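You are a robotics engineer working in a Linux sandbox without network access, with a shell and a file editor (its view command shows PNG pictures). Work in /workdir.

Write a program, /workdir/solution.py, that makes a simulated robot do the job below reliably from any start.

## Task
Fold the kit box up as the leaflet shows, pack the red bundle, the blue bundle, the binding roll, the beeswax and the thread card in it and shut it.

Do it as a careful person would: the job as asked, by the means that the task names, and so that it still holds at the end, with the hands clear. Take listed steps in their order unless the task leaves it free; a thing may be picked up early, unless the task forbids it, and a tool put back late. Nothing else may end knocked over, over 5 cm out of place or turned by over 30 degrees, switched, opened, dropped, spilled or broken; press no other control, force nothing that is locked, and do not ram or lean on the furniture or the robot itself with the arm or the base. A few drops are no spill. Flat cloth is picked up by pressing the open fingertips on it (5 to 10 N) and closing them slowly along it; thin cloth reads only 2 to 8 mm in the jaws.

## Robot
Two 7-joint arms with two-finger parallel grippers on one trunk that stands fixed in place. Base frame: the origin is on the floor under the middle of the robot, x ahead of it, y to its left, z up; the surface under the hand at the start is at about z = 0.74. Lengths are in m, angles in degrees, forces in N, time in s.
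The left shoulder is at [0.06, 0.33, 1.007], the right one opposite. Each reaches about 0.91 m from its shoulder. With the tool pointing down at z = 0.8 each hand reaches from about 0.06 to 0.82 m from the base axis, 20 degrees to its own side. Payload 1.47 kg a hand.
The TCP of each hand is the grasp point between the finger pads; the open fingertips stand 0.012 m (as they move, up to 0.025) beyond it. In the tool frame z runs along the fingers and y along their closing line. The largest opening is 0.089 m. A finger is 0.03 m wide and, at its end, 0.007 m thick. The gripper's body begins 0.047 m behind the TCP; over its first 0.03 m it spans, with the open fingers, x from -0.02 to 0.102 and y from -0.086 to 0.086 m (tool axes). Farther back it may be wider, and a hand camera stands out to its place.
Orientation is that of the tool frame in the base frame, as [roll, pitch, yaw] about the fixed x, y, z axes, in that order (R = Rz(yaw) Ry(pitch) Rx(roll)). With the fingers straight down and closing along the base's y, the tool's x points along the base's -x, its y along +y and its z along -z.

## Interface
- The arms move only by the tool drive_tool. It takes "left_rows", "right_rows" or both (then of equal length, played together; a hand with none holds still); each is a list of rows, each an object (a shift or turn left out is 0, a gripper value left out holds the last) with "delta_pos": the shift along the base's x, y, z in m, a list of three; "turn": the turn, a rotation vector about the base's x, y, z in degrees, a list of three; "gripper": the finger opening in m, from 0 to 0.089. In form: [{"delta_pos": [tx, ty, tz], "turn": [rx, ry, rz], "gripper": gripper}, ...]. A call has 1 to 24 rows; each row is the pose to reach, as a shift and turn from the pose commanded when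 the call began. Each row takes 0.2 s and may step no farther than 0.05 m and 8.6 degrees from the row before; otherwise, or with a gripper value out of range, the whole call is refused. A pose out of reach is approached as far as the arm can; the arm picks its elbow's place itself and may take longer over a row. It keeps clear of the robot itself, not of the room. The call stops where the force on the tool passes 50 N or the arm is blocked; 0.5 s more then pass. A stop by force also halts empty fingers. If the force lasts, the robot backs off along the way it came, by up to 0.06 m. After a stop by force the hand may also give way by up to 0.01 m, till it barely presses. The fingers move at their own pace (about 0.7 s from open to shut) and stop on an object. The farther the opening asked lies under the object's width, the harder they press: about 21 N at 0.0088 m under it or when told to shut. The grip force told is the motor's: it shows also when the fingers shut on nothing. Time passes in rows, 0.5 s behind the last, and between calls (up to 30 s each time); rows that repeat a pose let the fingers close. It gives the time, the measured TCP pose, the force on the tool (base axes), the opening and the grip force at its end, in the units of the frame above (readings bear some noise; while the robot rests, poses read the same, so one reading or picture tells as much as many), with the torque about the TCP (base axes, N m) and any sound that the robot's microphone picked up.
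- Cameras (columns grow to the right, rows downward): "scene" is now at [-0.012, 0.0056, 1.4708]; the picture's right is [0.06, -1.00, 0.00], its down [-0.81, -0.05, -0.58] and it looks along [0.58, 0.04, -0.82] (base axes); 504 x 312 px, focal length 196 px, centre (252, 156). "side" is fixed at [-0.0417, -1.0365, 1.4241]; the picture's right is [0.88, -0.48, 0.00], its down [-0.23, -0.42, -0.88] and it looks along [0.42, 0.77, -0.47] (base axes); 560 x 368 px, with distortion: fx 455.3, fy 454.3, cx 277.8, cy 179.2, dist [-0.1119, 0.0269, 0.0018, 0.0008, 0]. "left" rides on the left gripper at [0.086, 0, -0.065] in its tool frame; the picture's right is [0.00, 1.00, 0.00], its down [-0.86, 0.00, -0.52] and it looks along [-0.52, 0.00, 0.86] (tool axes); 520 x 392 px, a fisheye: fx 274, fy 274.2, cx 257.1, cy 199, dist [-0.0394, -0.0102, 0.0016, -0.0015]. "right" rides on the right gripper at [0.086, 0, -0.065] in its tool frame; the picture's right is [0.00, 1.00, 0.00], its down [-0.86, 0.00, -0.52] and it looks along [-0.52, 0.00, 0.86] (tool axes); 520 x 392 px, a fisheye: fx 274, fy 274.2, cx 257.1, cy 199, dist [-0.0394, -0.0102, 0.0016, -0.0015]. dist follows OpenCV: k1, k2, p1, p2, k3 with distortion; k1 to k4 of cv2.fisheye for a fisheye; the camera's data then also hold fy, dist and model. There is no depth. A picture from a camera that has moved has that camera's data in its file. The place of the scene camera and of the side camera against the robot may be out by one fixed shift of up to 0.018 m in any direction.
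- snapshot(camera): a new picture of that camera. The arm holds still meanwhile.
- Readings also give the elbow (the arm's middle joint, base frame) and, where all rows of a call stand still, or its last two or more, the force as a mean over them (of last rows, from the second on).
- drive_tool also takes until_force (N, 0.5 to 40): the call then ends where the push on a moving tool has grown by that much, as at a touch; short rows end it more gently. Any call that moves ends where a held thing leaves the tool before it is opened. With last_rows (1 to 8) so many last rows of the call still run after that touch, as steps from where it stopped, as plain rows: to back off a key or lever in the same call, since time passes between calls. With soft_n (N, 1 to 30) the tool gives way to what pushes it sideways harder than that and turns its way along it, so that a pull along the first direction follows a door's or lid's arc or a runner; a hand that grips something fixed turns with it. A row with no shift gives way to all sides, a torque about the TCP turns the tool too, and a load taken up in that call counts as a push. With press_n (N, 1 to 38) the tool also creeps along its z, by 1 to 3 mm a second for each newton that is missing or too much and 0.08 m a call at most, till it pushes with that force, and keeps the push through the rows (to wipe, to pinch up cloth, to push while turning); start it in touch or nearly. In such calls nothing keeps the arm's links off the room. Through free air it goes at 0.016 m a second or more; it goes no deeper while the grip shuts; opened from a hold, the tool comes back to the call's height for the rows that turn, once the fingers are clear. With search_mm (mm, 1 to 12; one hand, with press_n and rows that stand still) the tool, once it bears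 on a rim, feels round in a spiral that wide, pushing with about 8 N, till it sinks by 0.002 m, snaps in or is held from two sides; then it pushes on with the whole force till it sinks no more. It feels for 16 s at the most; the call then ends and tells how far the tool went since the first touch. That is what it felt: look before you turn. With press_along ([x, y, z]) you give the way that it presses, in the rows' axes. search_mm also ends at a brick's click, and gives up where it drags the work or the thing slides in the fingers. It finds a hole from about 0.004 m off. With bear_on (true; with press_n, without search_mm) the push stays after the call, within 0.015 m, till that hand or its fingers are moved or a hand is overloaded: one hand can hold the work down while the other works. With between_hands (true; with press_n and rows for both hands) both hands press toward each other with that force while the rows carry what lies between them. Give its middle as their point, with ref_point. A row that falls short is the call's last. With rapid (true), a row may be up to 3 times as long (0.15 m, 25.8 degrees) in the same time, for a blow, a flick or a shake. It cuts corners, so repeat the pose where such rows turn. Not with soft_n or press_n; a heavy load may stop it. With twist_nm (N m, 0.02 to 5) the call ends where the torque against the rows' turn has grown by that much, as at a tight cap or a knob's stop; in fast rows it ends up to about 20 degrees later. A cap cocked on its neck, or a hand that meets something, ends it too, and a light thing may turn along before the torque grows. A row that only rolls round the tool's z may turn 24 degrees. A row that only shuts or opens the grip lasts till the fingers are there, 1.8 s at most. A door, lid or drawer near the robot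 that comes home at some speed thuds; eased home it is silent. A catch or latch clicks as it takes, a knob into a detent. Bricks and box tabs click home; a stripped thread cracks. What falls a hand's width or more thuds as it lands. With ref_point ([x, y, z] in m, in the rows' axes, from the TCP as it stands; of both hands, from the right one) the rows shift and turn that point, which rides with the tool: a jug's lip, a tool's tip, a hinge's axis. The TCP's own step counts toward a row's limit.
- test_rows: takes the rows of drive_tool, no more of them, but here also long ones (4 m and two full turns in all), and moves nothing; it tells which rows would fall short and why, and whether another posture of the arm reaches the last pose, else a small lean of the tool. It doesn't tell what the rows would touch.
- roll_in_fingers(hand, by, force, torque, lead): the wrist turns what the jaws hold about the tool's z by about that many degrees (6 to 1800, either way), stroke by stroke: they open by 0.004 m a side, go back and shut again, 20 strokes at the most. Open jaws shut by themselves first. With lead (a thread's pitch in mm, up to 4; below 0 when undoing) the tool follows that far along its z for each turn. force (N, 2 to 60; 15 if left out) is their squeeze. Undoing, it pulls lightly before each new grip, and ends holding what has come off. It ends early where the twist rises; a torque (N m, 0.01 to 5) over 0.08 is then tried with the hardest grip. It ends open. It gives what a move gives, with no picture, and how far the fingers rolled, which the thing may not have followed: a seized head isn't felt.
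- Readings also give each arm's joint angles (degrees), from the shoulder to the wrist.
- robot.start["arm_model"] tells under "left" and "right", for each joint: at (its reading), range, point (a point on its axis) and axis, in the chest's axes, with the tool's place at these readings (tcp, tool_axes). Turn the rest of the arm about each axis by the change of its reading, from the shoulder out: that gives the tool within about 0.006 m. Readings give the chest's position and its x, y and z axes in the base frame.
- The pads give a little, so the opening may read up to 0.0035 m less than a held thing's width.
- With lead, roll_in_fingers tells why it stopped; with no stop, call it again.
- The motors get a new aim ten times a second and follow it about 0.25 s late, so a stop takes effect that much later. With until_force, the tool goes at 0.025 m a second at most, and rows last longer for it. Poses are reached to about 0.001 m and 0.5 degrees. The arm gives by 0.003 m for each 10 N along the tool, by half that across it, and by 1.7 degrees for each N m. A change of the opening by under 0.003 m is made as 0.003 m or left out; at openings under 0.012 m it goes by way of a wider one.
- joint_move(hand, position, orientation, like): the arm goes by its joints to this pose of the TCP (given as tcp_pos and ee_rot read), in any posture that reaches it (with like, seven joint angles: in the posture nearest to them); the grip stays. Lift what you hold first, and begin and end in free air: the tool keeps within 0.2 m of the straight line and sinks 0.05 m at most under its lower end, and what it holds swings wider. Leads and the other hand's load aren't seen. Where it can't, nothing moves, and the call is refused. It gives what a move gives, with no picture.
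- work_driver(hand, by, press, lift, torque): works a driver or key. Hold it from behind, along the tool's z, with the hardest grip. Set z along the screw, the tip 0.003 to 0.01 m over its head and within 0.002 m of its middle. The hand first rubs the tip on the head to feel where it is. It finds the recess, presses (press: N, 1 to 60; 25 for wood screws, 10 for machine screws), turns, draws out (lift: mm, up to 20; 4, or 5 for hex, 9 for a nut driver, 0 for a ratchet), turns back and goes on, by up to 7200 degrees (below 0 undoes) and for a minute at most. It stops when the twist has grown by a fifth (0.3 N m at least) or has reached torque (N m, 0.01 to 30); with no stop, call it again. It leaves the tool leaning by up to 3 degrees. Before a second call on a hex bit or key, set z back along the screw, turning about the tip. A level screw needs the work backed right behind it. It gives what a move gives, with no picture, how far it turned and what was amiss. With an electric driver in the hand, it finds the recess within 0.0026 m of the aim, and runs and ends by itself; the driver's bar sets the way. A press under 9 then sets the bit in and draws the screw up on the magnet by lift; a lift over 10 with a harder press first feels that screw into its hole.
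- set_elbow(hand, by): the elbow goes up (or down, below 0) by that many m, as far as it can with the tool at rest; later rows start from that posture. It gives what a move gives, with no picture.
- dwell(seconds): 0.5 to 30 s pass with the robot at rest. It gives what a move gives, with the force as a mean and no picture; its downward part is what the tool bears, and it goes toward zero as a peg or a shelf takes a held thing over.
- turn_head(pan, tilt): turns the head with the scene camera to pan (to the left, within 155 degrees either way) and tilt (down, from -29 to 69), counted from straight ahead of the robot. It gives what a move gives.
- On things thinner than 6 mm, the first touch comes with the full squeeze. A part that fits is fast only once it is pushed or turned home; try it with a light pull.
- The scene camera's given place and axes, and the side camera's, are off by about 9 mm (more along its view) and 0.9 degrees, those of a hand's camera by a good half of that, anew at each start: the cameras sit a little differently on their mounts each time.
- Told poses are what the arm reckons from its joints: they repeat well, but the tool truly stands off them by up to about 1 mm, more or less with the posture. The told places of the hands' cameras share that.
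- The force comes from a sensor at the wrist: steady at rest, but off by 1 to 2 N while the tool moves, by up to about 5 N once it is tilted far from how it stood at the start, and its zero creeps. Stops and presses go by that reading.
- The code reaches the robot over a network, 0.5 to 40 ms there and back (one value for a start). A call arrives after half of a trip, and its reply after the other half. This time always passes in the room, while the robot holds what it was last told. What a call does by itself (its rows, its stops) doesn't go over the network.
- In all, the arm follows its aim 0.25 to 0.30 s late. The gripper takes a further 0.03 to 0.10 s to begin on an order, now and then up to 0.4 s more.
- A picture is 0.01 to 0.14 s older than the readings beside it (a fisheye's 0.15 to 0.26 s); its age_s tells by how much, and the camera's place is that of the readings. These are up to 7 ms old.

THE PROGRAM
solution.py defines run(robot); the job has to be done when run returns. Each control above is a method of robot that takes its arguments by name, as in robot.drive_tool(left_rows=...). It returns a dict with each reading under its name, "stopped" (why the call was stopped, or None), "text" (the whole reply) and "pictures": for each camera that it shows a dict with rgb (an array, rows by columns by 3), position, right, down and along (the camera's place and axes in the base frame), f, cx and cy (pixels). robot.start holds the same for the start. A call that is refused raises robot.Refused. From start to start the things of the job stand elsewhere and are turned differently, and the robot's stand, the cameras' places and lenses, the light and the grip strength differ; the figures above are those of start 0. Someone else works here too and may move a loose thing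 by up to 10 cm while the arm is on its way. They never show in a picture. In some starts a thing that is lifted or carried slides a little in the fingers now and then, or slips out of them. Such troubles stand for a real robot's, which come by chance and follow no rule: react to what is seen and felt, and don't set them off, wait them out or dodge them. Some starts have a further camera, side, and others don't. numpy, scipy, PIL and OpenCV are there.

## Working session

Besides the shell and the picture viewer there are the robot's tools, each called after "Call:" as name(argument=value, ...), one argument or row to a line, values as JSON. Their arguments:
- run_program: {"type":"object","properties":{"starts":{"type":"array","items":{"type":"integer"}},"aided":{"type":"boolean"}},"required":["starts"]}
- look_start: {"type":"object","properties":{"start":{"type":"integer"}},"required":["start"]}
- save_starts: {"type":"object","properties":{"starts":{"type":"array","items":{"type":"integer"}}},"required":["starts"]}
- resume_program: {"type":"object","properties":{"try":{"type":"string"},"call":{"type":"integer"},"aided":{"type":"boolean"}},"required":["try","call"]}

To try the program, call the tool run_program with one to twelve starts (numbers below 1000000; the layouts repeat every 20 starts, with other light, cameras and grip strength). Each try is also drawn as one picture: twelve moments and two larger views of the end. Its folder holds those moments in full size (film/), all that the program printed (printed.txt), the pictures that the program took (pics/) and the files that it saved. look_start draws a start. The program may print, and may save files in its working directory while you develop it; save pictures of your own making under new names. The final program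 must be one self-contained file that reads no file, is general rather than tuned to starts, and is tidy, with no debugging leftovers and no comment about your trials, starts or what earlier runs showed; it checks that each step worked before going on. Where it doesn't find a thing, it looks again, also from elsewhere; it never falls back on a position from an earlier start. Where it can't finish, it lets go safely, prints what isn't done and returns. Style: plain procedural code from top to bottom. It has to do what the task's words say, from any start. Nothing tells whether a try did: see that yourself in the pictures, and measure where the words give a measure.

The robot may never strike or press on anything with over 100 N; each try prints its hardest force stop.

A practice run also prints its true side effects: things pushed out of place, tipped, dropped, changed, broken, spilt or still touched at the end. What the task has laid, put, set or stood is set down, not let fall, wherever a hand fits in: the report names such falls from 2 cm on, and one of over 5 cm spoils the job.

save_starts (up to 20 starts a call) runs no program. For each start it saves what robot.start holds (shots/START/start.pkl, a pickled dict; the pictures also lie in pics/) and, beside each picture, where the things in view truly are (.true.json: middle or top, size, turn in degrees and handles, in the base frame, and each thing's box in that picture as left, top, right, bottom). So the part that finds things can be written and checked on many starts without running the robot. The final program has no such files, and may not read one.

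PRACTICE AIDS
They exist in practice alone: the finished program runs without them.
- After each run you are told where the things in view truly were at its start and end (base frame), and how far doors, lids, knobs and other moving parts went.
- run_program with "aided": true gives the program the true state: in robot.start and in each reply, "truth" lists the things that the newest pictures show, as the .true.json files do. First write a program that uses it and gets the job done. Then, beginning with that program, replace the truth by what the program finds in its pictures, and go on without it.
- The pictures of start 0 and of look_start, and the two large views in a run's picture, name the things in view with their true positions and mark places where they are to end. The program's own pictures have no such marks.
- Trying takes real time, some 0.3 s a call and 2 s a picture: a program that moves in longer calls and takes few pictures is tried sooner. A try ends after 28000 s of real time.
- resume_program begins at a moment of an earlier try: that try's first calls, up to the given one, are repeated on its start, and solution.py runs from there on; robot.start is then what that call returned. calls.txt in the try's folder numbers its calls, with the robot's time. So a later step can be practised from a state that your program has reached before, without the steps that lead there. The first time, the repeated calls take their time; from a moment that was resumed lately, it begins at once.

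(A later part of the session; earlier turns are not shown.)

```bash
cd /workdir && cat dev/src/30_fold.py
```

```text
# ---------------------------------------------------------------- folding
SPRING_BACK = 0.59      # a crease comes to rest at about this share of the angle that it was folded to


def hold(holder, place, lean, push, pusher_pose):
    """Bring both hands over their work and pin the card to the table with the holder's fingertips."""
    def pinning(height):
        return at(np.r_[place, height], -90 * own_side(holder), lean)
    bring_both({holder: pinning(0.12), other(holder): at_height(pusher_pose, 0.12)})
    locate()
    move(holder, [pinning(0.12), pinning(0.06), pinning(0.012)], step=0.02)
    tare(holder)
    bear_down(holder, push)


def edge_pose(edge, out, bearing, lean, opening=0.0):
    """The pose that has the leading edge of the fingertips at `edge`, the hand leaning along `out`."""
    half = FINGER + opening / 2
    return at(edge + half * np.r_[cos(lean) * out, -sin(lean)], bearing, lean * out, opening)


def on_panel(hinge, out, radius, angle, proud=0.0):
    """A point of a panel that lay along `out` and is folded by `angle`, `proud` of its middle plane on the outer side."""
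    return np.r_[hinge + out * (radius * cos(angle) + proud * sin(angle)),
                 BOARD / 2 + radius * sin(angle) - proud * cos(angle)]


def pry_up(hand, name, hinge, length, bearing, push=17.0):
    """Raise a flat panel by pressing on its cut edge and carrying that edge along its arc."""
    out = PANELS[name].out[:2]
    inward = -in_base(out)
    press = dict(press_n=push, press_along=inward.tolist())
    beside = edge_pose(np.r_[hinge + out * (length + 0.008), 0.012], out, bearing, -0.5)
    move(hand, [raised(beside, rig.goal[hand][2] - table.top), beside])
    if not touch_down(hand, 0.02):
        raise Setback("there is no table beside the card")
    # The arm gives in such a way that a push toward its shoulder lifts the fingertip off the table.
    shift(hand, 0.002 * inward - (0.0047 + 0.003 * inward[:2] @ toward(heading(SHOULDER[hand] - beside[:2]))) * UP)
    ease = 0.0
    for _ in range(6):
        play({hand: [moved(rig.goal[hand], ease * UP)] * 3}, **press)
        beyond = (rig.goal[hand][:3] - beside[:3]) @ inward - 0.008
        pushing, bearing_down = -force(hand) @ inward, force(hand)[2]
        dev_log("preload", hand)
        if beyond > 0.014 or pushing > 0.85 * push and bearing_down < 6:
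            break
        # While the fingertip bears hard on the table, friction there takes the push that is meant for the card.
        ease = np.clip((bearing_down - 3) * 0.0006, 0, 0.005) * (pushing > 0.5 * push)
    if beyond > 0.014 or pushing < 0.7 * push:
        raise Setback(f"the finger missed the edge of the {name}")
    box.middle = box.middle + inward[:2] * (beyond - 0.002)
    unload = bearing_down * 0.0005 * UP
    play({hand: [moved(rig.goal[hand], unload + length * (inward * (1 - cos(a)) + UP * sin(a))) for a in (0, 2, 5, 8, 12, 16, 20, 24)]}, **press)
    dev_log("lifted", hand)
    if -force(hand) @ inward < 0.4 * push:
        raise Setback(f"the finger slipped off the {name}")
    start = math.degrees(math.asin(np.clip((rig.goal[hand][2] - table.top) / length, 0, 1)))
    way = [moved(rig.goal[hand], length * (inward * (cos(start) - cos(a)) + UP * (sin(a) - sin(start)))) for a in np.linspace(start, 60, 8)[1:]]
    move(hand, way + way[-1:] * 2)
    dev_log("pried", hand)
    move(hand, [moved(way[k], -inward * gap) for k, gap in ((5, 0.005), (3, 0.012), (2, 0.022), (2, 0.022))])
    rig.goal[hand] = measured(hand)
    box.folds[name] = 31.0


def overfold(hand, hinge, out, length, bearing, angle):
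    """Push a raised panel over to `angle` and hold it there, so that it springs back to upright."""
    def pose(a):
        edge = on_panel(hinge, out, length - np.interp(a, (30, 70), (0, 0.007)), a, BOARD / 2) - UP * np.interp(a, (30, 70), (0.013, 0))
        return raised(edge_pose(edge, out, bearing, np.interp(a, (30, 110), (2, 20))), 0.005)
    outside = moved(pose(20), in_base(out) * 0.016)
    move(hand, [at_height(outside, rig.goal[hand][2] - table.top), outside])
    tare(hand)
    move(hand, [pose(a) for a in np.linspace(20, angle, 23)])
    wait(8)
    dev_log("overfolded", hand); dev_angles(hand)
    move(hand, [pose(a) for a in np.linspace(angle, 95, 5)] + [moved(pose(95), in_base(out) * 0.015 + 0.02 * UP)])


def fold_up(name, pusher, hinge, length, bearing, holding, angle, least, ears=()):
    """Crease a panel to `angle`, or farther until it rests at `least`; the other hand holds the card as `holding` says."""
    out = PANELS[name].out[:2]
    for _ in range(4):
        if box.folds[name] >= least:
            return
        hold(other(pusher), *holding, 32, edge_pose(np.r_[hinge + out * length, 0], out, bearing, 0))
        box.guesses = [{name: rest} | dict.fromkeys(ears, bend * (rest > 70)) for rest in range(0, 106, 6) for bend in (-8, -22)[:1 + bool(ears)]]
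        if box.folds[name] < 15:
            pry_up(pusher, name, hinge, length, bearing)
        overfold(pusher, hinge, out, length, bearing, angle)
        inspect()
        if box.folds[name] > least - 20:
            angle = min(angle + (least + 3 - box.folds[name]) / SPRING_BACK, 166)
    raise Setback(f"the {name} does not stay up")


def fold_side(side):
    pusher = box.front_hand if side > 0 else box.lid_hand
    own = own_side(pusher)
    fold_up(SIDES[side] + " side", pusher, vec(side * 0.0915, -own * 0.004), 0.0485, -90 * own,
            (vec(-side * 0.028, -own * 0.012), vec(-14 * side, -16 * own)), 153, 76, [SIDES[side] + " front ear", SIDES[side] + " back ear"])


def fold_wing(side):
    fold_up(SIDES[side] + " wing", box.lid_hand, vec(side * 0.087, -0.24), 0.0385, 90,
            (vec(-side * 0.028, -0.228), vec(-14 * side, 16)), 158, 83)


def fold_flap():
    fold_up("flap", box.lid_hand, vec(0, -0.3276), 0.0385, 0, (vec(0, -0.19), vec(0, 20)), 112, 50)


def fold_ears(end, angle=155):
    """Sweep the two ears at one end in round their hinges on the side walls."""
    hand, bearing = (box.front_hand if end > 0 else box.lid_hand), -90 * end

    def pose(a, gap=0.0):
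        along, inward = vec(-side * sin(a), end * cos(a)), vec(-side * cos(a), -end * sin(a))
        half = 0.015 * abs(inward @ toward(bearing)) + FINGER * abs(inward @ toward(bearing + 90))
        return at(np.r_[vec(side * 0.093, end * 0.0932) + 0.038 * along - inward * (half + BOARD / 2 + gap), 0.012], bearing, -10 * inward)
    ears = {side: f"{word} {'front' if end > 0 else 'back'} ear" for side, word in SIDES.items()}
    for _ in range(3):
        unfolded = {side: name for side, name in ears.items() if box.folds[name] < 75}
        if not unfolded:
            return
        hold(other(hand), vec(0, -0.05 * end), vec(0, -20 * end), 15, at(vec(0, 0.2 * end, 0), bearing))
        box.guesses = [dict(zip(unfolded.values(), rests)) for rests in product((90, -8, -22), repeat=len(unfolded))]
        for side in unfolded:
            travel(hand, pose(-30, 0.008), 0.07)
            tare(hand)
            move(hand, [pose(a) for a in np.linspace(-22, angle, 20)])
            wait(5)
            dev_log("ear", hand); dev_angles(hand)
            move(hand, [pose(angle - 20), at_height(pose(angle - 50), 0.03), at_height(pose(angle - 70), 0.07)])
        inspect()
    raise Setback("the ears do not stay in")


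def press_tabs_home():
    """With the rolled wall pinched, press on its top with the other hand and draw it down until both tabs click."""
    hand, presser = box.front_hand, box.lid_hand
    travel(presser, at(vec(-0.06, 0.093, 0.064), 90, (-28, 0)), 0.075)
    tare(presser)
    for push in (10, 20, 30):
        ease = (force(presser) - in_base(vec(0, 3))) * vec(0.0003, 0.0003, 0)
        play({presser: [moved(rig.goal[presser], ease)] * 8}, press_n=push, press_along=in_base(vec(-0.1, -0.3, -1)).tolist(), bear_on=True)
    dev_log('press', presser); dev_log('', hand); dev_angles(hand)
    for _ in range(7):
        move(hand, [moved(rig.goal[hand], -0.003 * UP)] * 3)
        dev_log('drag', hand)
        if rig.clicks >= 2:
            break
    dev_angles(hand)
    rig.goal[hand] = moved(measured(hand), 0.001 * UP)
    for gap in (0.0, 0.0135, 0.0, 0.0135, 0.0):
        move(hand, [opened(rig.goal[hand], gap)] * 4)
    if rig.clicks < 2:
        raise Setback("the front wall's tabs did not click home")


def roll_front():
    """Raise the front wall, roll the inner wall over the ears and press its tabs into the floor's slots."""
    hand, holder = box.front_hand, box.lid_hand
    out, hinge = vec(0, 1), vec(0, 0.0966)
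    lean, opening = 25, 0.042

    def pushing(v, z, gap=opening):
        return edge_pose(vec(0.04, v, z), out, 0, lean, gap)

    def raising(a):
        bend, reach = (np.interp(a, (0, 15, 40), values) for values in ((31, 50, 52), (0.0467, 0.043, 0.037)))
        drop = np.interp(a, (0, 4, 15, 40), (0.017, 0.012, 0.007, 0))
        top = on_panel(hinge, out, 0.0547, a)
        return pushing(top[1] + reach * cos(a + bend), top[2] + reach * sin(a + bend) - drop, np.interp(a, (25, 80), (0, opening)))

    def squeezing(a):
        tilt = lean * (1 - a / 90)
        inner = vec(0.0899 - 0.030 * cos(a) - 0.0015 * sin(a), 0.0515 - 0.030 * sin(a) + 0.0015 * cos(a))
        gap = (0.0985 - inner[0]) / cos(tilt)
        return at(np.r_[0.04, inner + gap / 2 * vec(cos(tilt), -sin(tilt))], 0, (0, tilt), gap)
    locked = [name for name in PANELS if name in FRONT or name.endswith(" side")]
    if "wall top" in box.settled:
        return
    hold(holder, vec(0, -0.05), vec(0, -20), 32, at(vec(0, 0.21, 0), 0))
    box.guesses = [dict(zip(FRONT, rests)) for rests in ((0, 0, 0), (0, 0, 31), (25, 5, 35), (52, 5, 45), (52, 28, 71), (90, 90, 90))]
    if box.folds["inner wall"] < 15:
        pry_up(hand, "inner wall", vec(0, 0.148), 0.05, 0)
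    lift(hand, 0.12)
    locate(hand)
    way = [raising(a) for a in (0, 2, 4, 7, 10, 15, *np.linspace(20, 90, 12))]
    outside = moved(way[0], in_base(out) * 0.015)
    move(hand, [at_height(outside, 0.1), outside])
    tare(hand)
    move(hand, way)
    dev_log('up', hand); dev_angles(hand)
    try:
        move(hand, [pushing(0.0966 - 0.040 * sin(a) + 0.0015 * cos(a), 0.0495 + 0.040 * cos(a) + 0.0015 * sin(a)) for a in np.linspace(55, 90, 5)])
        move(hand, [squeezing(a) for a in np.linspace(3, 90, 24)])
        move(hand, [opened(squeezing(90), 0.0)] * 8)
        dev_log('squeezed', hand); dev_angles(hand)
        if rig.reading[hand + "_gripper_width"] < 2 * BOARD:
            raise Setback("the front wall did not come up")
        press_tabs_home()
    finally:
        follow(hand, [opened(measured(hand), 0.03 if rig.clicks >= 2 else 0.08)] * 5)
    dev_log('seated', hand); dev_log('', holder); dev_angles(hand)
    lift(hand, 0.08)
    move(hand, [moved(rig.goal[hand], in_base(vec(0, 0.12, 0.04)))])
    lift(holder, 0.12)
    box.folds.update(dict.fromkeys(locked, 89.5))
    box.settled.update(locked)
    box.guesses = []
    inspect()


def swing_lid(down_to):
    """Take the lid by its flap, swing it up until the back wall stands, and let it go at the angle `down_to`."""
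    hand, holder = box.lid_hand, box.front_hand
    out, hinge = vec(0, -1), vec(0, -0.0966)
    perch = vec(-0.015, -0.007, BOARD)
    if THINGS["blue bundle"].packed:
        perch = np.r_[np.clip(in_box(THINGS["blue bundle"].place) + (0.015, 0), -0.04, 0.04), max(thing.top for thing in THINGS.values())]

    def pinning(above):
        return at(np.r_[perch[:2], perch[2] + above], 0, (0, 20))

    def straddling(above):
        crease = placed(panel_frames()["flap"], vec(0, -PANELS["flap"].crease))
        return at(vec(0, in_box(crease[:2])[1] - 0.005, crease[2] - table.top + above), 0, opening=0.05)

    def gripping(a, opening=0.0):
        lean = min(a * 0.6, 35)
        return at(on_panel(hinge, out, 0.231, a) + 0.012 * vec(0, sin(lean), cos(lean)), 0, (0, lean), opening)
    bring_both({holder: pinning(0.12), hand: straddling(0.12)})
    locate()
    first = math.degrees(math.asin(np.clip((straddling(0)[2] - table.top - BOARD) / 0.231, 0, 1)))
    move_both({holder: pinning(0.05), hand: straddling(0.05)}, {holder: pinning(0.01), hand: straddling(0.012)})
    tare(holder)
    bear_down(holder, 12)
    tare(hand)
    move(hand, [gripping(first, 0.02)] + [gripping(first)] * 5)
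    dev_log('grip', hand)
    if rig.reading[hand + "_gripper_width"] < 0.001:
        raise Setback("the fingers missed the flap")
    box.headroom = 0.26
    box.guesses = [{"back wall": rest, "lid": 0.1} for rest in range(1, 60, 4)]
    move(hand, [gripping(a) for a in (*np.arange(first + 2, 90, 3), 91)])
    wait(8)
    dev_log('raise', hand); dev_angles('scene')
    move(hand, [gripping(a) for a in np.linspace(88, down_to, round((88 - down_to) / 3) + 1)])
    if not down_to:
        wait(8)
    dev_log('lowered', hand); dev_angles('scene')
    move(hand, [gripping(down_to, 0.05)] * 4)
    shift(hand, -0.06 * tool_frame(rig.goal[hand])[1][:, 2])
    inspect()


def lid_angle():
    """How far the lid has come over from lying open; 180 when shut."""
    return box.folds["back wall"] + box.folds["lid"]


def shut_lid():
    """Bring the lid over, tuck its flap in behind the front wall and press it down."""
    hand, tucker = box.lid_hand, box.front_hand
    out, hinge = vec(0, -1), vec(0, -0.0966)
    lean, opening = 35, 0.07

    def on_lid(a, radius):
        root = on_panel(hinge, out, 0.048, min(a, 90))
        return on_panel(root[:2], out, radius, a, BOARD / 2) + UP * (root[2] - BOARD / 2)

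    def pushing(a):
        slope = max(a, 90 - lean)
        inset = np.interp(a, (108, 137), (0.02, 0.118))
        tilt = lean - max(0, a - 160)
        gap = np.interp(a, (85, 115), (0, opening))
        contact = on_lid(a, 0.183) + inset * vec(0, cos(slope), -sin(slope))
        return edge_pose(contact + FINGER * vec(0, cos(tilt), sin(tilt)) * np.clip((a - 135) / 20, 0, 1), out, 0, tilt, gap)

    def tucking(a, flap_angle):
        root = on_lid(a, 0.183) + vec(0, sin(a), cos(a)) * BOARD / 2
        return edge_pose(on_panel(root[:2], out, 0.02, flap_angle, BOARD / 2) + UP * (root[2] - BOARD / 2), -out, 0, 25)

    def pinning(height):
        return edge_pose(vec(0, 0.09, height), -out, 0, 30)

    def bring_over_by_edge():
        def behind():
            return moved(pushing(20), in_base(out) * 0.02)
        bring_both({tucker: pinning(0.16), hand: at_height(behind(), 0.25)})
        locate()
        move_both({tucker: pinning(0.066), hand: behind()})
        tare(tucker)
        play({tucker: [rig.goal[tucker]] * 10}, press_n=15, press_along=in_base(vec(0, -0.15, -1)).tolist(), bear_on=True)
        dev_log('pinned', tucker)
        if rig.goal[tucker][2] < table.top + 0.04:
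            shift(tucker, -0.05 * tool_frame(rig.goal[tucker])[1][:, 2])
            raise Setback("the fingers slid off the front wall")
        box.headroom, box.guesses = 0.28, guesses
        tare(hand)
        move(hand, [pushing(a) for a in np.arange(20, 139, 3)])
        dev_log('shut', hand); dev_angles('scene', tucker, hand)
        move(tucker, [moved(rig.goal[tucker], in_base(vec(0, 0.006, 0.015))), aside])
        move(hand, [pushing(a) for a in np.arange(140, 161, 2)])

    def bring_over_by_root():
        """A lid that has been down before stands tall; it is pushed low, against a finger before the front wall."""
        behind = moved(pushing(160), in_base(out) * 0.13)
        bring_both({tucker: edge_pose(vec(0, 0.11, 0.015), -out, 0, 30), hand: behind})
        move(tucker, [edge_pose(vec(0, 0.1, 0.015), -out, 0, 30)])
        box.headroom, box.guesses = 0.28, guesses
        tare(hand)
        move(hand, [moved(pushing(160), in_base(out) * 0.004)], step=0.005)
        dev_log('root', hand); dev_angles('scene', tucker, hand)
        move(tucker, [aside])
        move(hand, [pushing(a) for a in np.arange(160, first + 1)])
    guesses = [{"back wall": wall, "lid": lid, "flap": flap} for wall, lid, flap in
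               ((88, 92, 87), (86, 82, 88), (85, 72, 70), (75, 60, 60), (58, 45, 60), (50, 52, 50), (45, 27, 60), (38, 12, 60), (32, 1, 60))]
    aside = edge_pose(vec(0, 0.15, 0.08), -out, 0, 25)
    first = np.clip(round(lid_angle()), 160, 168)
    if lid_angle() > 173:
        return
    if box.folds["lid"] > 30:
        bring_over_by_root()
    else:
        if lid_angle() < 22:
            swing_lid(55)
        box.settled.update(set(PANELS) - {"back wall", "lid"})
        bring_over_by_edge()
    dev_log('shut 160', hand); dev_angles('scene', tucker, hand)
    rig.goal[tucker] = measured(tucker)
    move(tucker, [moved(tucking(first, 195), in_base(vec(0, 0.01, 0.01)))])
    tare(tucker)
    move(tucker, [tucking(first, flap_angle) for flap_angle in np.arange(195, 296, 5)])
    dev_log('tuck', tucker); dev_log('   ', hand); dev_angles('scene', tucker, hand)
    if force(tucker) @ in_base(-out) < 2:
        raise Setback("the finger missed the flap")
    angles = np.arange(first + 1, 174)
    play({tucker: [tucking(a, 295) for a in angles], hand: [pushing(a) for a in angles]})
    dev_log('down', tucker); dev_log('   ', hand); dev_angles('scene', tucker, hand)
    move(tucker, [moved(rig.goal[tucker], in_base(by)) for by in (vec(0, 0.03, 0.005), vec(0, 0.06, 0.05))])
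    move(hand, [pushing(a) for a in np.arange(174, 183)])
    wait(10)
    dev_log('shut', hand); dev_angles('scene', tucker, hand)
    went_home = measured(hand)[2] < pushing(182)[2] + 0.005
    move(hand, [moved(rig.goal[hand], in_base(by)) for by in (vec(0, -0.001, 0.008), vec(0, -0.006, 0.03))])
    inspect()
    if not went_home or lid_angle() < 163:
        raise Setback("the lid does not stay shut")
```

```bash
cd /workdir && cat dev/src/10_motion.py dev/src/50_run.py
```

```text
import math
import re
from itertools import product
from types import SimpleNamespace

import cv2
import numpy as np
from scipy.ndimage import map_coordinates
from scipy.optimize import least_squares
from scipy.spatial.transform import Rotation

HANDS = ("left", "right")
SHOULDER = {"left": np.array([0.06, 0.33]), "right": np.array([0.06, -0.33])}
SHOULDER_HEIGHT = 1.007
OUTWARD = {"left": 1, "right": -1}
WIDE = 0.089            # largest opening of the fingers
FINGER = 0.007          # thickness of a fingertip
UP = np.array([0.0, 0.0, 1.0])

# What is known of the robot, the table and the box; filled in as the job goes on.
rig = SimpleNamespace()
table = SimpleNamespace()
box = SimpleNamespace()


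class Setback(Exception):
    """A step did not turn out as it should."""


# ---------------------------------------------------------------- small maths

def vec(*values):
    return np.array(values, float)


def sin(degrees):
    return np.sin(np.radians(degrees))


def cos(degrees):
    return np.cos(np.radians(degrees))


def wrap(degrees, period=360.0):
    return (degrees + period / 2) % period - period / 2


def heading(direction):
    return math.degrees(math.atan2(direction[1], direction[0]))


def toward(degrees):
    return vec(cos(degrees), sin(degrees))


def turned(rotation_vector):
    return Rotation.from_rotvec(rotation_vector, degrees=True).as_matrix()


def turn_of(matrix):
    return Rotation.from_matrix(matrix).as_rotvec(degrees=True)


# ---------------------------------------------------------------- moving the hands
# A hand's pose is seven numbers: the point midway between the fingertips' ends (x, y, z),
# the heading of its camera side, the lean of the hand's top toward x and y, and the opening.

def finger_reach(opening):
    """How far the fingertips stand beyond the TCP."""
    return math.sqrt(0.055 ** 2 - ((opening - 0.018) / 2) ** 2) - 0.0296


def tool_frame(pose):
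    axes = turned([-pose[5], pose[4], 0]) @ turned([0, 0, pose[3]]) @ np.diag([1.0, -1.0, -1.0])
    return pose[:3] - axes[:, 2] * finger_reach(pose[6]), axes


def unwound(hand, pose):
    """The same pose with its heading counted within the wrist's range."""
    pose = np.array(pose, float)
    outward = heading(pose[:2] - SHOULDER[hand])
    pose[3] = outward + wrap(pose[3] - outward)
    return pose


def spare_reach(hand, pose):
    """How much farther the arm could stretch from this pose."""
    tcp, axes = tool_frame(pose)
    wrist = tcp - 0.247 * axes[:, 2] - np.r_[SHOULDER[hand], SHOULDER_HEIGHT]
    along = wrist @ axes[:, 2]
    return 0.638 - math.hypot(np.linalg.norm(wrist - along * axes[:, 2]) - 0.076, along)


def within_reach(hand, pose):
    """The same pose, leaning toward the shoulder as far as the arm's length asks for."""
    pose = unwound(hand, pose)
    for _ in range(40):
        if spare_reach(hand, pose) >= 0:
            break
        pose[4:6] += toward(heading(SHOULDER[hand] - pose[:2]))
    return pose


def measured(hand):
    """The hand's pose by the latest readings."""
    axes = Rotation.from_euler("xyz", rig.reading[hand + "_ee_rot"], degrees=True).as_matrix()
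    tilt = math.degrees(math.acos(min(1.0, -axes[2, 2])))
    lean = tilt * toward(heading(-axes[:, 2]))
    bearing = heading(turned([lean[1], -lean[0], 0]) @ axes[:, 0])
    opening = rig.goal[hand][6]
    tip = np.array(rig.reading[hand + "_tcp_pos"]) + axes[:, 2] * finger_reach(opening)
    return np.r_[tip, rig.goal[hand][3] + wrap(bearing - rig.goal[hand][3]), lean, opening]


def force(hand):
    """The force on the hand, less what it read when it was last free."""
    reading = rig.reading.get(hand + "_mean force", rig.reading[hand + "_force"])
    return np.array(reading) - rig.tare[hand]


def tare(hand):
    wait(0.5)
    rig.tare[hand] = rig.tare[hand] + force(hand)


def wait(seconds):
    rig.reading = rig.robot.dwell(seconds=seconds)


def play(ways, again=3, **options):
    """Play a list of poses for one hand or both, one a row. Returns why it stopped short, or None."""
    count = max(map(len, ways.values()))
    ways = {hand: way + way[-1:] * (count - len(way)) for hand, way in ways.items()}
    for first in range(0, count, 24):
        rows = {}
        for hand, way in ways.items():
            p0, r0 = tool_frame(rig.goal[hand])
            rows[hand + "_rows"] = batch = []
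            for pose in way[first:first + 24]:
                p1, r1 = tool_frame(pose)
                batch.append({"delta_pos": (p1 - p0).tolist(), "turn": turn_of(r1 @ r0.T).tolist()})
                if pose[6] != rig.goal[hand][6]:
                    batch[-1]["gripper"] = float(np.clip(pose[6], 0, WIDE))
                rig.goal[hand] = pose
        rig.reading = rig.robot.drive_tool(**rows, **options)
        dev_joints()
        rig.clicks += rig.reading["text"].count("click")
        why = rig.reading["stopped"] or ("out of reach" if "out of reach" in rig.reading["text"] else None)
        if why or "press_n" in options:
            for hand in ways:
                rig.goal[hand] = measured(hand)
        if why:
            dev_why(why)
            parted = re.search(r"row (\d+).*left the tool", why)
            if parted and rig.holding and rig.holding[0] in ways:
                dev_log("slip", rig.holding[0])
                raise Setback(f"the {rig.holding[1]} slipped out of the fingers")
            if not parted or not again:
                return why.split(";")[0]
            # Card that comes away from fingers that only bore on it is no reason to stop.
            rest = first + int(parted[1]) - 1
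            return play({hand: stepped(rig.goal[hand], way[rest:]) for hand, way in ways.items()}, again - 1, **options)
    return None


def stepped(last, poses, step=0.04, spin=8.0):
    """The poses, with as many put in between as the rows' limits ask for."""
    way = []
    for pose in poses:
        swing = abs(pose[3] - last[3]) + np.linalg.norm(pose[4:6] - last[4:6])
        span = max(np.linalg.norm(tool_frame(pose)[0] - tool_frame(last)[0]), np.linalg.norm(pose[:3] - last[:3]))
        count = max(1, math.ceil(max(span / step, swing / spin) - 1e-6))
        way += [last + (pose - last) * k / count for k in range(1, count)] + [pose]
        last = pose
    return way


def follow(hand, poses, step=0.04, **options):
    """Take the hand through the poses. Returns why it stopped short, or None."""
    return play({hand: stepped(rig.goal[hand], poses, step)}, **options)


def move_both(*stations):
    """Take both hands at once through these stations, each a pose for each hand."""
    ways = {hand: [] for hand in HANDS}
    for station in stations:
        for hand, way in ways.items():
            way += stepped((way or [rig.goal[hand]])[-1], [within_reach(hand, station[hand])])
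        count = max(map(len, ways.values()))
        for way in ways.values():
            way += way[-1:] * (count - len(way))
    why = play(ways)
    if why:
        raise Setback(f"the hands stopped short ({why})")


def shift(hand, by, **options):
    return follow(hand, [moved(rig.goal[hand], by)], **options)


def move(hand, poses, **options):
    """Like follow, for motions that must not stop short."""
    why = follow(hand, [within_reach(hand, pose) for pose in poses], **options)
    if why:
        raise Setback(f"the {hand} hand stopped short ({why})")


def at_height(pose, height):
    return np.r_[pose[:2], table.top + height, pose[3:]]


def square_up(hand):
    """In free air, bring the elbow back over the line from the shoulder to the hand if it has swung away from there."""
    joints = rig.reading[hand + "_joint angles"]
    if abs(joints[2]) < 30:
        return
    lift(hand, np.clip(rig.goal[hand][2] - table.top + 0.05 * (abs(joints[2]) > 50), 0.12, 0.28))
    outward = heading(rig.goal[hand][:2] - SHOULDER[hand])
    upright = vec(-OUTWARD[hand] * outward, 15, 0, joints[3], 0, joints[5], OUTWARD[hand] * (rig.goal[hand][3] - outward))
    tcp, axes = tool_frame(rig.goal[hand])
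    try:
        rig.reading = rig.robot.joint_move(hand=hand, position=tcp.tolist(), like=upright.tolist(),
                                           orientation=Rotation.from_matrix(axes).as_euler("xyz", degrees=True).tolist())
    except rig.robot.Refused as refusal:
        dev_refused(refusal)
        return
    dev_elbow(hand, joints)
    rig.goal[hand] = measured(hand)


def other(hand):
    return HANDS[hand == "left"]


def raised(pose, height):
    return at_height(pose, max(height, pose[2] - table.top))


def moved(pose, by):
    return pose + np.r_[by, np.zeros(7 - len(by))]


def opened(pose, opening):
    return np.r_[pose[:6], opening]


def lift(hand, height):
    """Raise the hand into free air, where its measured pose is the commanded one again; aside if it can't go straight up."""
    for aside in (0, 0, 0.03, 0.05, 0.05):
        if rig.goal[hand][2] > table.top + height - 0.004:
            return
        follow(hand, [within_reach(hand, moved(raised(rig.goal[hand], height), (0, aside * OUTWARD[hand])))] * 2)
        rig.goal[hand] = measured(hand)
    raise Setback(f"the {hand} hand cannot rise")


def bring_both(poses):
    """Take both hands to these poses, keeping them high and well apart on the way."""
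    for hand in HANDS:
        lift(hand, box.headroom)
    move_both(*({hand: moved(raised(station[hand], box.headroom), (0, 0.12 * OUTWARD[hand])) for hand in HANDS}
                for station in (rig.goal, poses)))
    for hand in HANDS:
        square_up(hand)
    move_both({hand: raised(poses[hand], box.headroom) for hand in HANDS}, poses)


def touch_down(hand, depth, push=3.0):
    """Lower the hand gently until it feels a touch twice at one height. Returns whether it did."""
    tare(hand)
    start, last = rig.goal[hand], np.inf
    while follow(hand, [moved(start, -depth * UP)], 0.003, until_force=push):
        height = rig.goal[hand][2]
        rig.goal[hand] = np.r_[start[:2], height, start[3:]]
        if height > last - 0.0015:
            return True
        last = height
    return False


def bear_down(hand, push):
    """Press straight down with this force and keep pressing."""
    ease = np.zeros(3)
    for _ in range(3):
        follow(hand, [moved(rig.goal[hand], ease)] * 5, press_n=push, press_along=[0, 0, -1], bear_on=True)
        ease = force(hand) * vec(0.0003, 0.0003, 0)
        if np.linalg.norm(ease) < 0.0008 and force(hand)[2] > 0.8 * push:
            return


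# ---------------------------------------------------------------- the box's own frame
# u runs away from the robot along the front crease, v toward the front wall, and heights count
# from the table. With the lid on the left the frame is a mirror image and the hands change roles.

def box_axes():
    return np.c_[toward(box.turn), box.mirror * toward(box.turn + 90)]


def at(place, bearing, lean=(0, 0), opening=0.0):
    """A hand's pose, given in the box's frame."""
    axes = box_axes()
    return np.r_[box.middle + axes @ place[:2], table.top + place[2],
                 box.turn + box.mirror * bearing, axes @ lean, opening]


def own_side(hand):
    """+1 for the hand on the front wall's side of the box, -1 for the other."""
    return 1 if hand == box.front_hand else -1


def in_base(direction):
    return np.r_[box_axes() @ direction[:2], direction[2] if len(direction) > 2 else 0.0]


# ---------------------------------------------------------------- the job

def begin(robot):
    """Take over the robot as it stands."""
    rig.robot, rig.reading, rig.clicks, rig.holding = robot, robot.start, 0, None
    rig.tare = {hand: np.zeros(3) for hand in HANDS}
    rig.mount = {hand: np.zeros(6) for hand in HANDS}
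    rig.balance = {hand: (np.zeros(2), 115.0) for hand in HANDS}
    rig.goal = {hand: vec(0, 0, 0, 0, 0, 0, robot.start[hand + "_gripper_width"]) for hand in HANDS}
    for hand in HANDS:
        pose = measured(hand)
        by_wrist = heading(pose[:2] - SHOULDER[hand]) + OUTWARD[hand] * robot.start[hand + "_joint angles"][6]
        pose[3] = by_wrist + wrap(pose[3] - by_wrist)
        rig.goal[hand] = pose
    table.top, table.edge, table.leaflet = 0.74, None, None
    box.middle, box.folds, box.headroom = vec(0.5, 0.0), dict.fromkeys(PANELS, 0.0), 0.12
    box.guesses, box.settled = [], set()
    for thing in THINGS.values():
        thing.place, thing.turn, thing.top, thing.tries = None, 0.0, thing.height, 0
        thing.packed = thing.fell = thing.tumbled = False


def let_go():
    """Set down what a hand holds, free the fingers and raise both hands."""
    for hand in HANDS:
        rig.goal[hand] = measured(hand)
    if rig.holding and holds(*rig.holding):
        set_aside(*rig.holding, 0)
    rig.holding = None
    for hand in HANDS:
        follow(hand, [opened(rig.goal[hand], np.clip(rig.reading[hand + "_gripper_width"] + 0.008, 0.02, WIDE))] * 3)
        lift(hand, box.headroom)


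def give_up():
    """Leave the work with empty hands, as far as that can be done safely."""
    for _ in range(3):
        try:
            let_go()
            return
        except (Setback, rig.robot.Refused) as trouble:
            print(f"letting go: {trouble}")


def carry_out(what, step):
    """Do one step of the job, taking stock and trying again after a setback. Returns whether it got done."""
    for attempt in range(8):
        try:
            if attempt:
                let_go()
            if attempt and step != study_blank:
                take_stock()
            if step != study_blank and not box.folds["back wall"]:
                clear_work_room()
                slide_box(3.0 if box.folds["far side"] and not attempt else 1.0)
            step()
            return True
        except (Setback, rig.robot.Refused) as trouble:
            print(f"{what}: {trouble}")
            dev_trouble()
    return False


STEPS = [
    ("finding the blank", study_blank),
    ("the far side", lambda: fold_side(1)),
    ("the near side", lambda: fold_side(-1)),
    ("the back ears", lambda: fold_ears(-1)),
    ("the front ears", lambda: fold_ears(1)),
    ("the front wall", roll_front),
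    ("the far wing", lambda: fold_wing(1)),
    ("the near wing", lambda: fold_wing(-1)),
    ("the flap", fold_flap),
    ("the back wall", lambda: swing_lid(0)),
    *((f"packing the {name}", lambda name=name: pack(name)) for name in THINGS),
    ("checking the contents", check_contents),
    ("shutting the lid", shut_lid),
]


def run(robot):
    begin(robot)
    for number, (what, step) in enumerate(STEPS):
        if not carry_out(what, step):
            print("Not done: " + "; ".join(left for left, _ in STEPS[number:]))
            give_up()
            return
    print("The box is folded, packed and shut.")
```

```bash
cd /workdir && cat dev/src/28_stock.py; cat dev/s.sh dev/l.sh; cat dev/resume.py
```

```text
# ---------------------------------------------------------------- taking stock

def survey(along=0.0, across=0.0):
    """Pictures of the whole table from both hands; the arguments shift the places that they are taken from."""
    views = []
    stations = [{hand: vec(0.5 + along, 0.07 + across + out * side, table.top + 0.26, -90 * side, 0, lean * side, 0)
                 for hand, side in OUTWARD.items()} for out, lean in ((0.38, -3), (0.17, 8))]
    for hand in HANDS:
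        if table.edge is not None:
            travel(hand, stations[0][hand], max(box.headroom, 0.15))
    for station in stations:
        move_both(station)
        views += look(*HANDS)
        for hand in HANDS:
            square_up(hand)
    return views


def find_things(views):
    """Find all that is not yet packed, looking again from elsewhere for what does not show."""
    missing = [name for name, thing in THINGS.items() if not thing.packed]
    for name in set(THINGS) - set(missing):
        find_thing(views, name, box.middle - 0.09, box.middle + 0.09)
    for offset in ((-0.08, 0.08), (0.06, -0.08), (0.0, 0.16), None):
        missing = [name for name in missing if not find_thing(views, name, (0, -1), (2, 1))]
        if not missing:
            return
        if offset:
            views = survey(*offset)
    raise Setback("not to be found: " + ", ".join(missing))


def study_blank():
    """Find the flat blank, feel the table's height and learn from the blank how the cameras sit."""
    views = survey()
    find_table(views)
    find_leaflet(views)
    box.mirror, box.turn = 1, 0.0
    search_box(views, np.arange(0, 360, 4))
    if abs(box.turn) > 90:
        box.mirror, box.turn = -1, wrap(box.turn + 180)
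    box.front_hand, box.lid_hand = HANDS[::box.mirror]
    if sum(outline_agreement(views)) < 20:
        raise Setback("the blank is not to be found")
    near = []
    centre, axis = at(vec(0, -0.083, 0), 0)[:2], toward(box.turn + 90)
    for bearing, height in ((-90, 0.13), (80, 0.13), (0, 0.17)):
        move_both({hand: np.r_[centre + 0.16 * side * axis, table.top + height, bearing * side, 0, 4 * side, 0] for hand, side in OUTWARD.items()})
        near += look(*HANDS)
    move(box.front_hand, [at(vec(0, 0.06, 0.02), 0, (0, 4))])
    if not touch_down(box.front_hand, 0.035):
        raise Setback("there is no table under the blank")
    table.top = rig.goal[box.front_hand][2] - BOARD
    lift(box.front_hand, box.headroom)
    if not fit_box(views + near, calibrate=True):
        raise Setback("the pictures of the blank do not agree")
    find_table(views)
    find_leaflet(views)
    find_things(views)


def locate(*hands):
    """Fit the box's place to new pictures from where the hands are."""
    views = look(*hands or HANDS)
    if not fit_box(views):
        raise Setback("the box does not lie as expected")
    return views


def recognise_box(views):
    """Fit the box and its folds to pictures that show all of it, searching for it if it has moved."""
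    for search in (False, True):
        if search:
            search_box(views, np.arange(-40, 41, 4))
        guess_folds(views)
        loose = [name for name, angle in box.folds.items()
                 if angle and name not in box.settled and not (name.endswith(" ear") and angle > 75)]
        if fit_box(views, loose) or fit_box(views):
            top = max(placed(frame, PANELS[name].rim)[:, 2].max() for name, frame in panel_frames().items())
            box.headroom = max(0.12, top - table.top + 0.04)
            return
    raise Setback("the box is lost from sight")


def inspect():
    """Look the whole box over from two places above it, and note anything that has been moved into the way."""
    height = max(box.headroom, 0.18)
    views = []
    for go, u, v in ((bring_both, -0.05, -0.05), (move_both, 0.05, 0.0)):
        go({box.front_hand: at(vec(u, v, height), -90, (0, 6)), box.lid_hand: at(vec(u - 0.02, v - 0.33, height), 0, (-10, -6))})
        views += look(*HANDS)
    recognise_box(views)
    box.guesses = []
    for name, thing in THINGS.items():
        if not thing.packed:
            find_thing(views[2:], name, box.middle - (0.22, 0.42), box.middle + (0.22, 0.42), 1.45)


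def take_stock():
    """Find the box and all things anew."""
    views = survey()
    recognise_box(views)
    find_things(views)
    if box.guesses:
        inspect()


def slide_box(slack=1.0):
    """Slide the box to its place with the fingertips of both hands, if it is off by more than `slack` times what is usual."""
    def poses(height):
        return {hand: at(np.r_[place, height], -90 * own_side(hand), vec(0, 5 * own_side(hand)), 0.06) for hand, place in spots.items()}
    target = work_place()
    for _ in range(8):
        beside_wings = [at(vec(u, -0.24, 0), 0)[:3] for u in (0.15, -0.135)]
        if ((abs(np.r_[target - box.middle, box.turn]) < slack * vec(0.005, 0.02, 2.5)).all() and box.middle[0] > table.edge + 0.153
                and gap_to_leaflet(beside_wings[0]) > 0.007 and beside_wings[1][0] > table.edge + 0.004):
            return
        slack = 1.0
        spots = {box.front_hand: vec(0, 0.03 if box.folds["inner wall"] else 0.16), box.lid_hand: vec(0, -0.26)}
        for place in spots.values():
            while at(np.r_[place, 0], 0)[0] < table.edge + 0.055 and place[0] < 0.06:
                place[0] += 0.01
        bring_both(poses(box.headroom))
        locate()
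        move_both(poses(0.009))
        for hand in HANDS:
            tare(hand)
        play({hand: [rig.goal[hand]] * 6 for hand in HANDS}, press_n=10, press_along=[0, 0, -1])
        start = np.r_[box.middle, box.turn]
        change = np.r_[target, 0] - start
        change += 0.4 * np.clip(change, -vec(0.03, 0.03, 8), vec(0.03, 0.03, 8))
        ways = {hand: [] for hand in HANDS}
        count = math.ceil((np.linalg.norm(change[:2]) + 0.005 * abs(change[2])) / 0.006) + 1
        for place in np.linspace(start, start + change, count + 1)[1:]:
            box.middle, box.turn = place[:2], place[2]
            for hand in HANDS:
                ways[hand].append(within_reach(hand, poses(rig.goal[hand][2] - table.top)[hand]))
        play(ways, press_n=10, press_along=[0, 0, -1])
        play({hand: [at_height(rig.goal[hand], height) for height in (0.02, 0.05)] for hand in HANDS})
        move_both(poses(0.18))
        views = look(*HANDS)
        search_box(views, np.arange(-16, 17, 2))
        recognise_box(views)
    raise Setback("the box does not slide to its place")
#!/bin/bash
# s.sh RUN : short summary of troubles
for d in /workdir/runs/$1*; do echo "== $(basename $d) $(grep -E '^[0-9]+ ' $d/log.txt | tail -1 | cut -c1-40) | $(tail -1 $d/log.txt)"; grep -E '^[a-z].*: |^ +at \[|!!|Error|slip t=' $d/log.txt | grep -v "left the tool\|enough" | sed -E 's/ +/ /g; s/'"'"'//g' | cut -c1-${2:-170}; done
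#!/bin/bash
# l.sh RUN [from-regex] [grep -v pattern]
for d in /workdir/runs/$1*; do echo "== $(basename $d)"; sed -n "/${2:-.}/,\$p" $d/log.txt | grep -v -E "${3:-XXXX}" | sed -E 's/ +/ /g; s/\[ /[/g; s/ \]/]/g; s/'"'"'//g' | cut -c1-${4:-190}; done
# usage: resume.py RUN k|#pic [last] [body-file]  -> writes dev/t.py, prints the call number
import sys, pickle, re, subprocess
run, k = sys.argv[1], sys.argv[2]; last = sys.argv[3] if len(sys.argv) > 3 else 99
D = pickle.load(open(f'/workdir/runs/{run}/data.pkl', 'rb'))
calls = [l.split() for l in open(f'/workdir/runs/{run}/calls.txt').read().strip().split('\n')]
calls = [c for c in calls if c[0].isdigit()]
if k[0] == '#':
    m = D['data'][int(k[1:])]; first = [x['k'] for x in D['marks'] if x['step'] == m['step']][0]
else:
    first = int(k); m = [m for m in D['marks'] if m['k'] == first][0]
body = open(sys.argv[4]).read() + '\n' if len(sys.argv) > 4 else ''
pre = 'STEPS[%d] = ("x", experiment); globals().update(clear_work_room=lambda: None, slide_box=lambda s: None); DEV_TROUBLES[0] = 0; ' % first if body else ''
open('/workdir/dev/t.py', 'w').write(body + f"def run(robot): {pre}dev_run(robot, {first}, {last}, '{pickle.dumps(m['state']).hex()}')\n")
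subprocess.run('/workdir/dev/build.sh')
print('time', m['time'], [' '.join(c) for c in calls if abs(float(c[1]) - m['time']) < 0.25 and c[3] != 'snapshot'])
```

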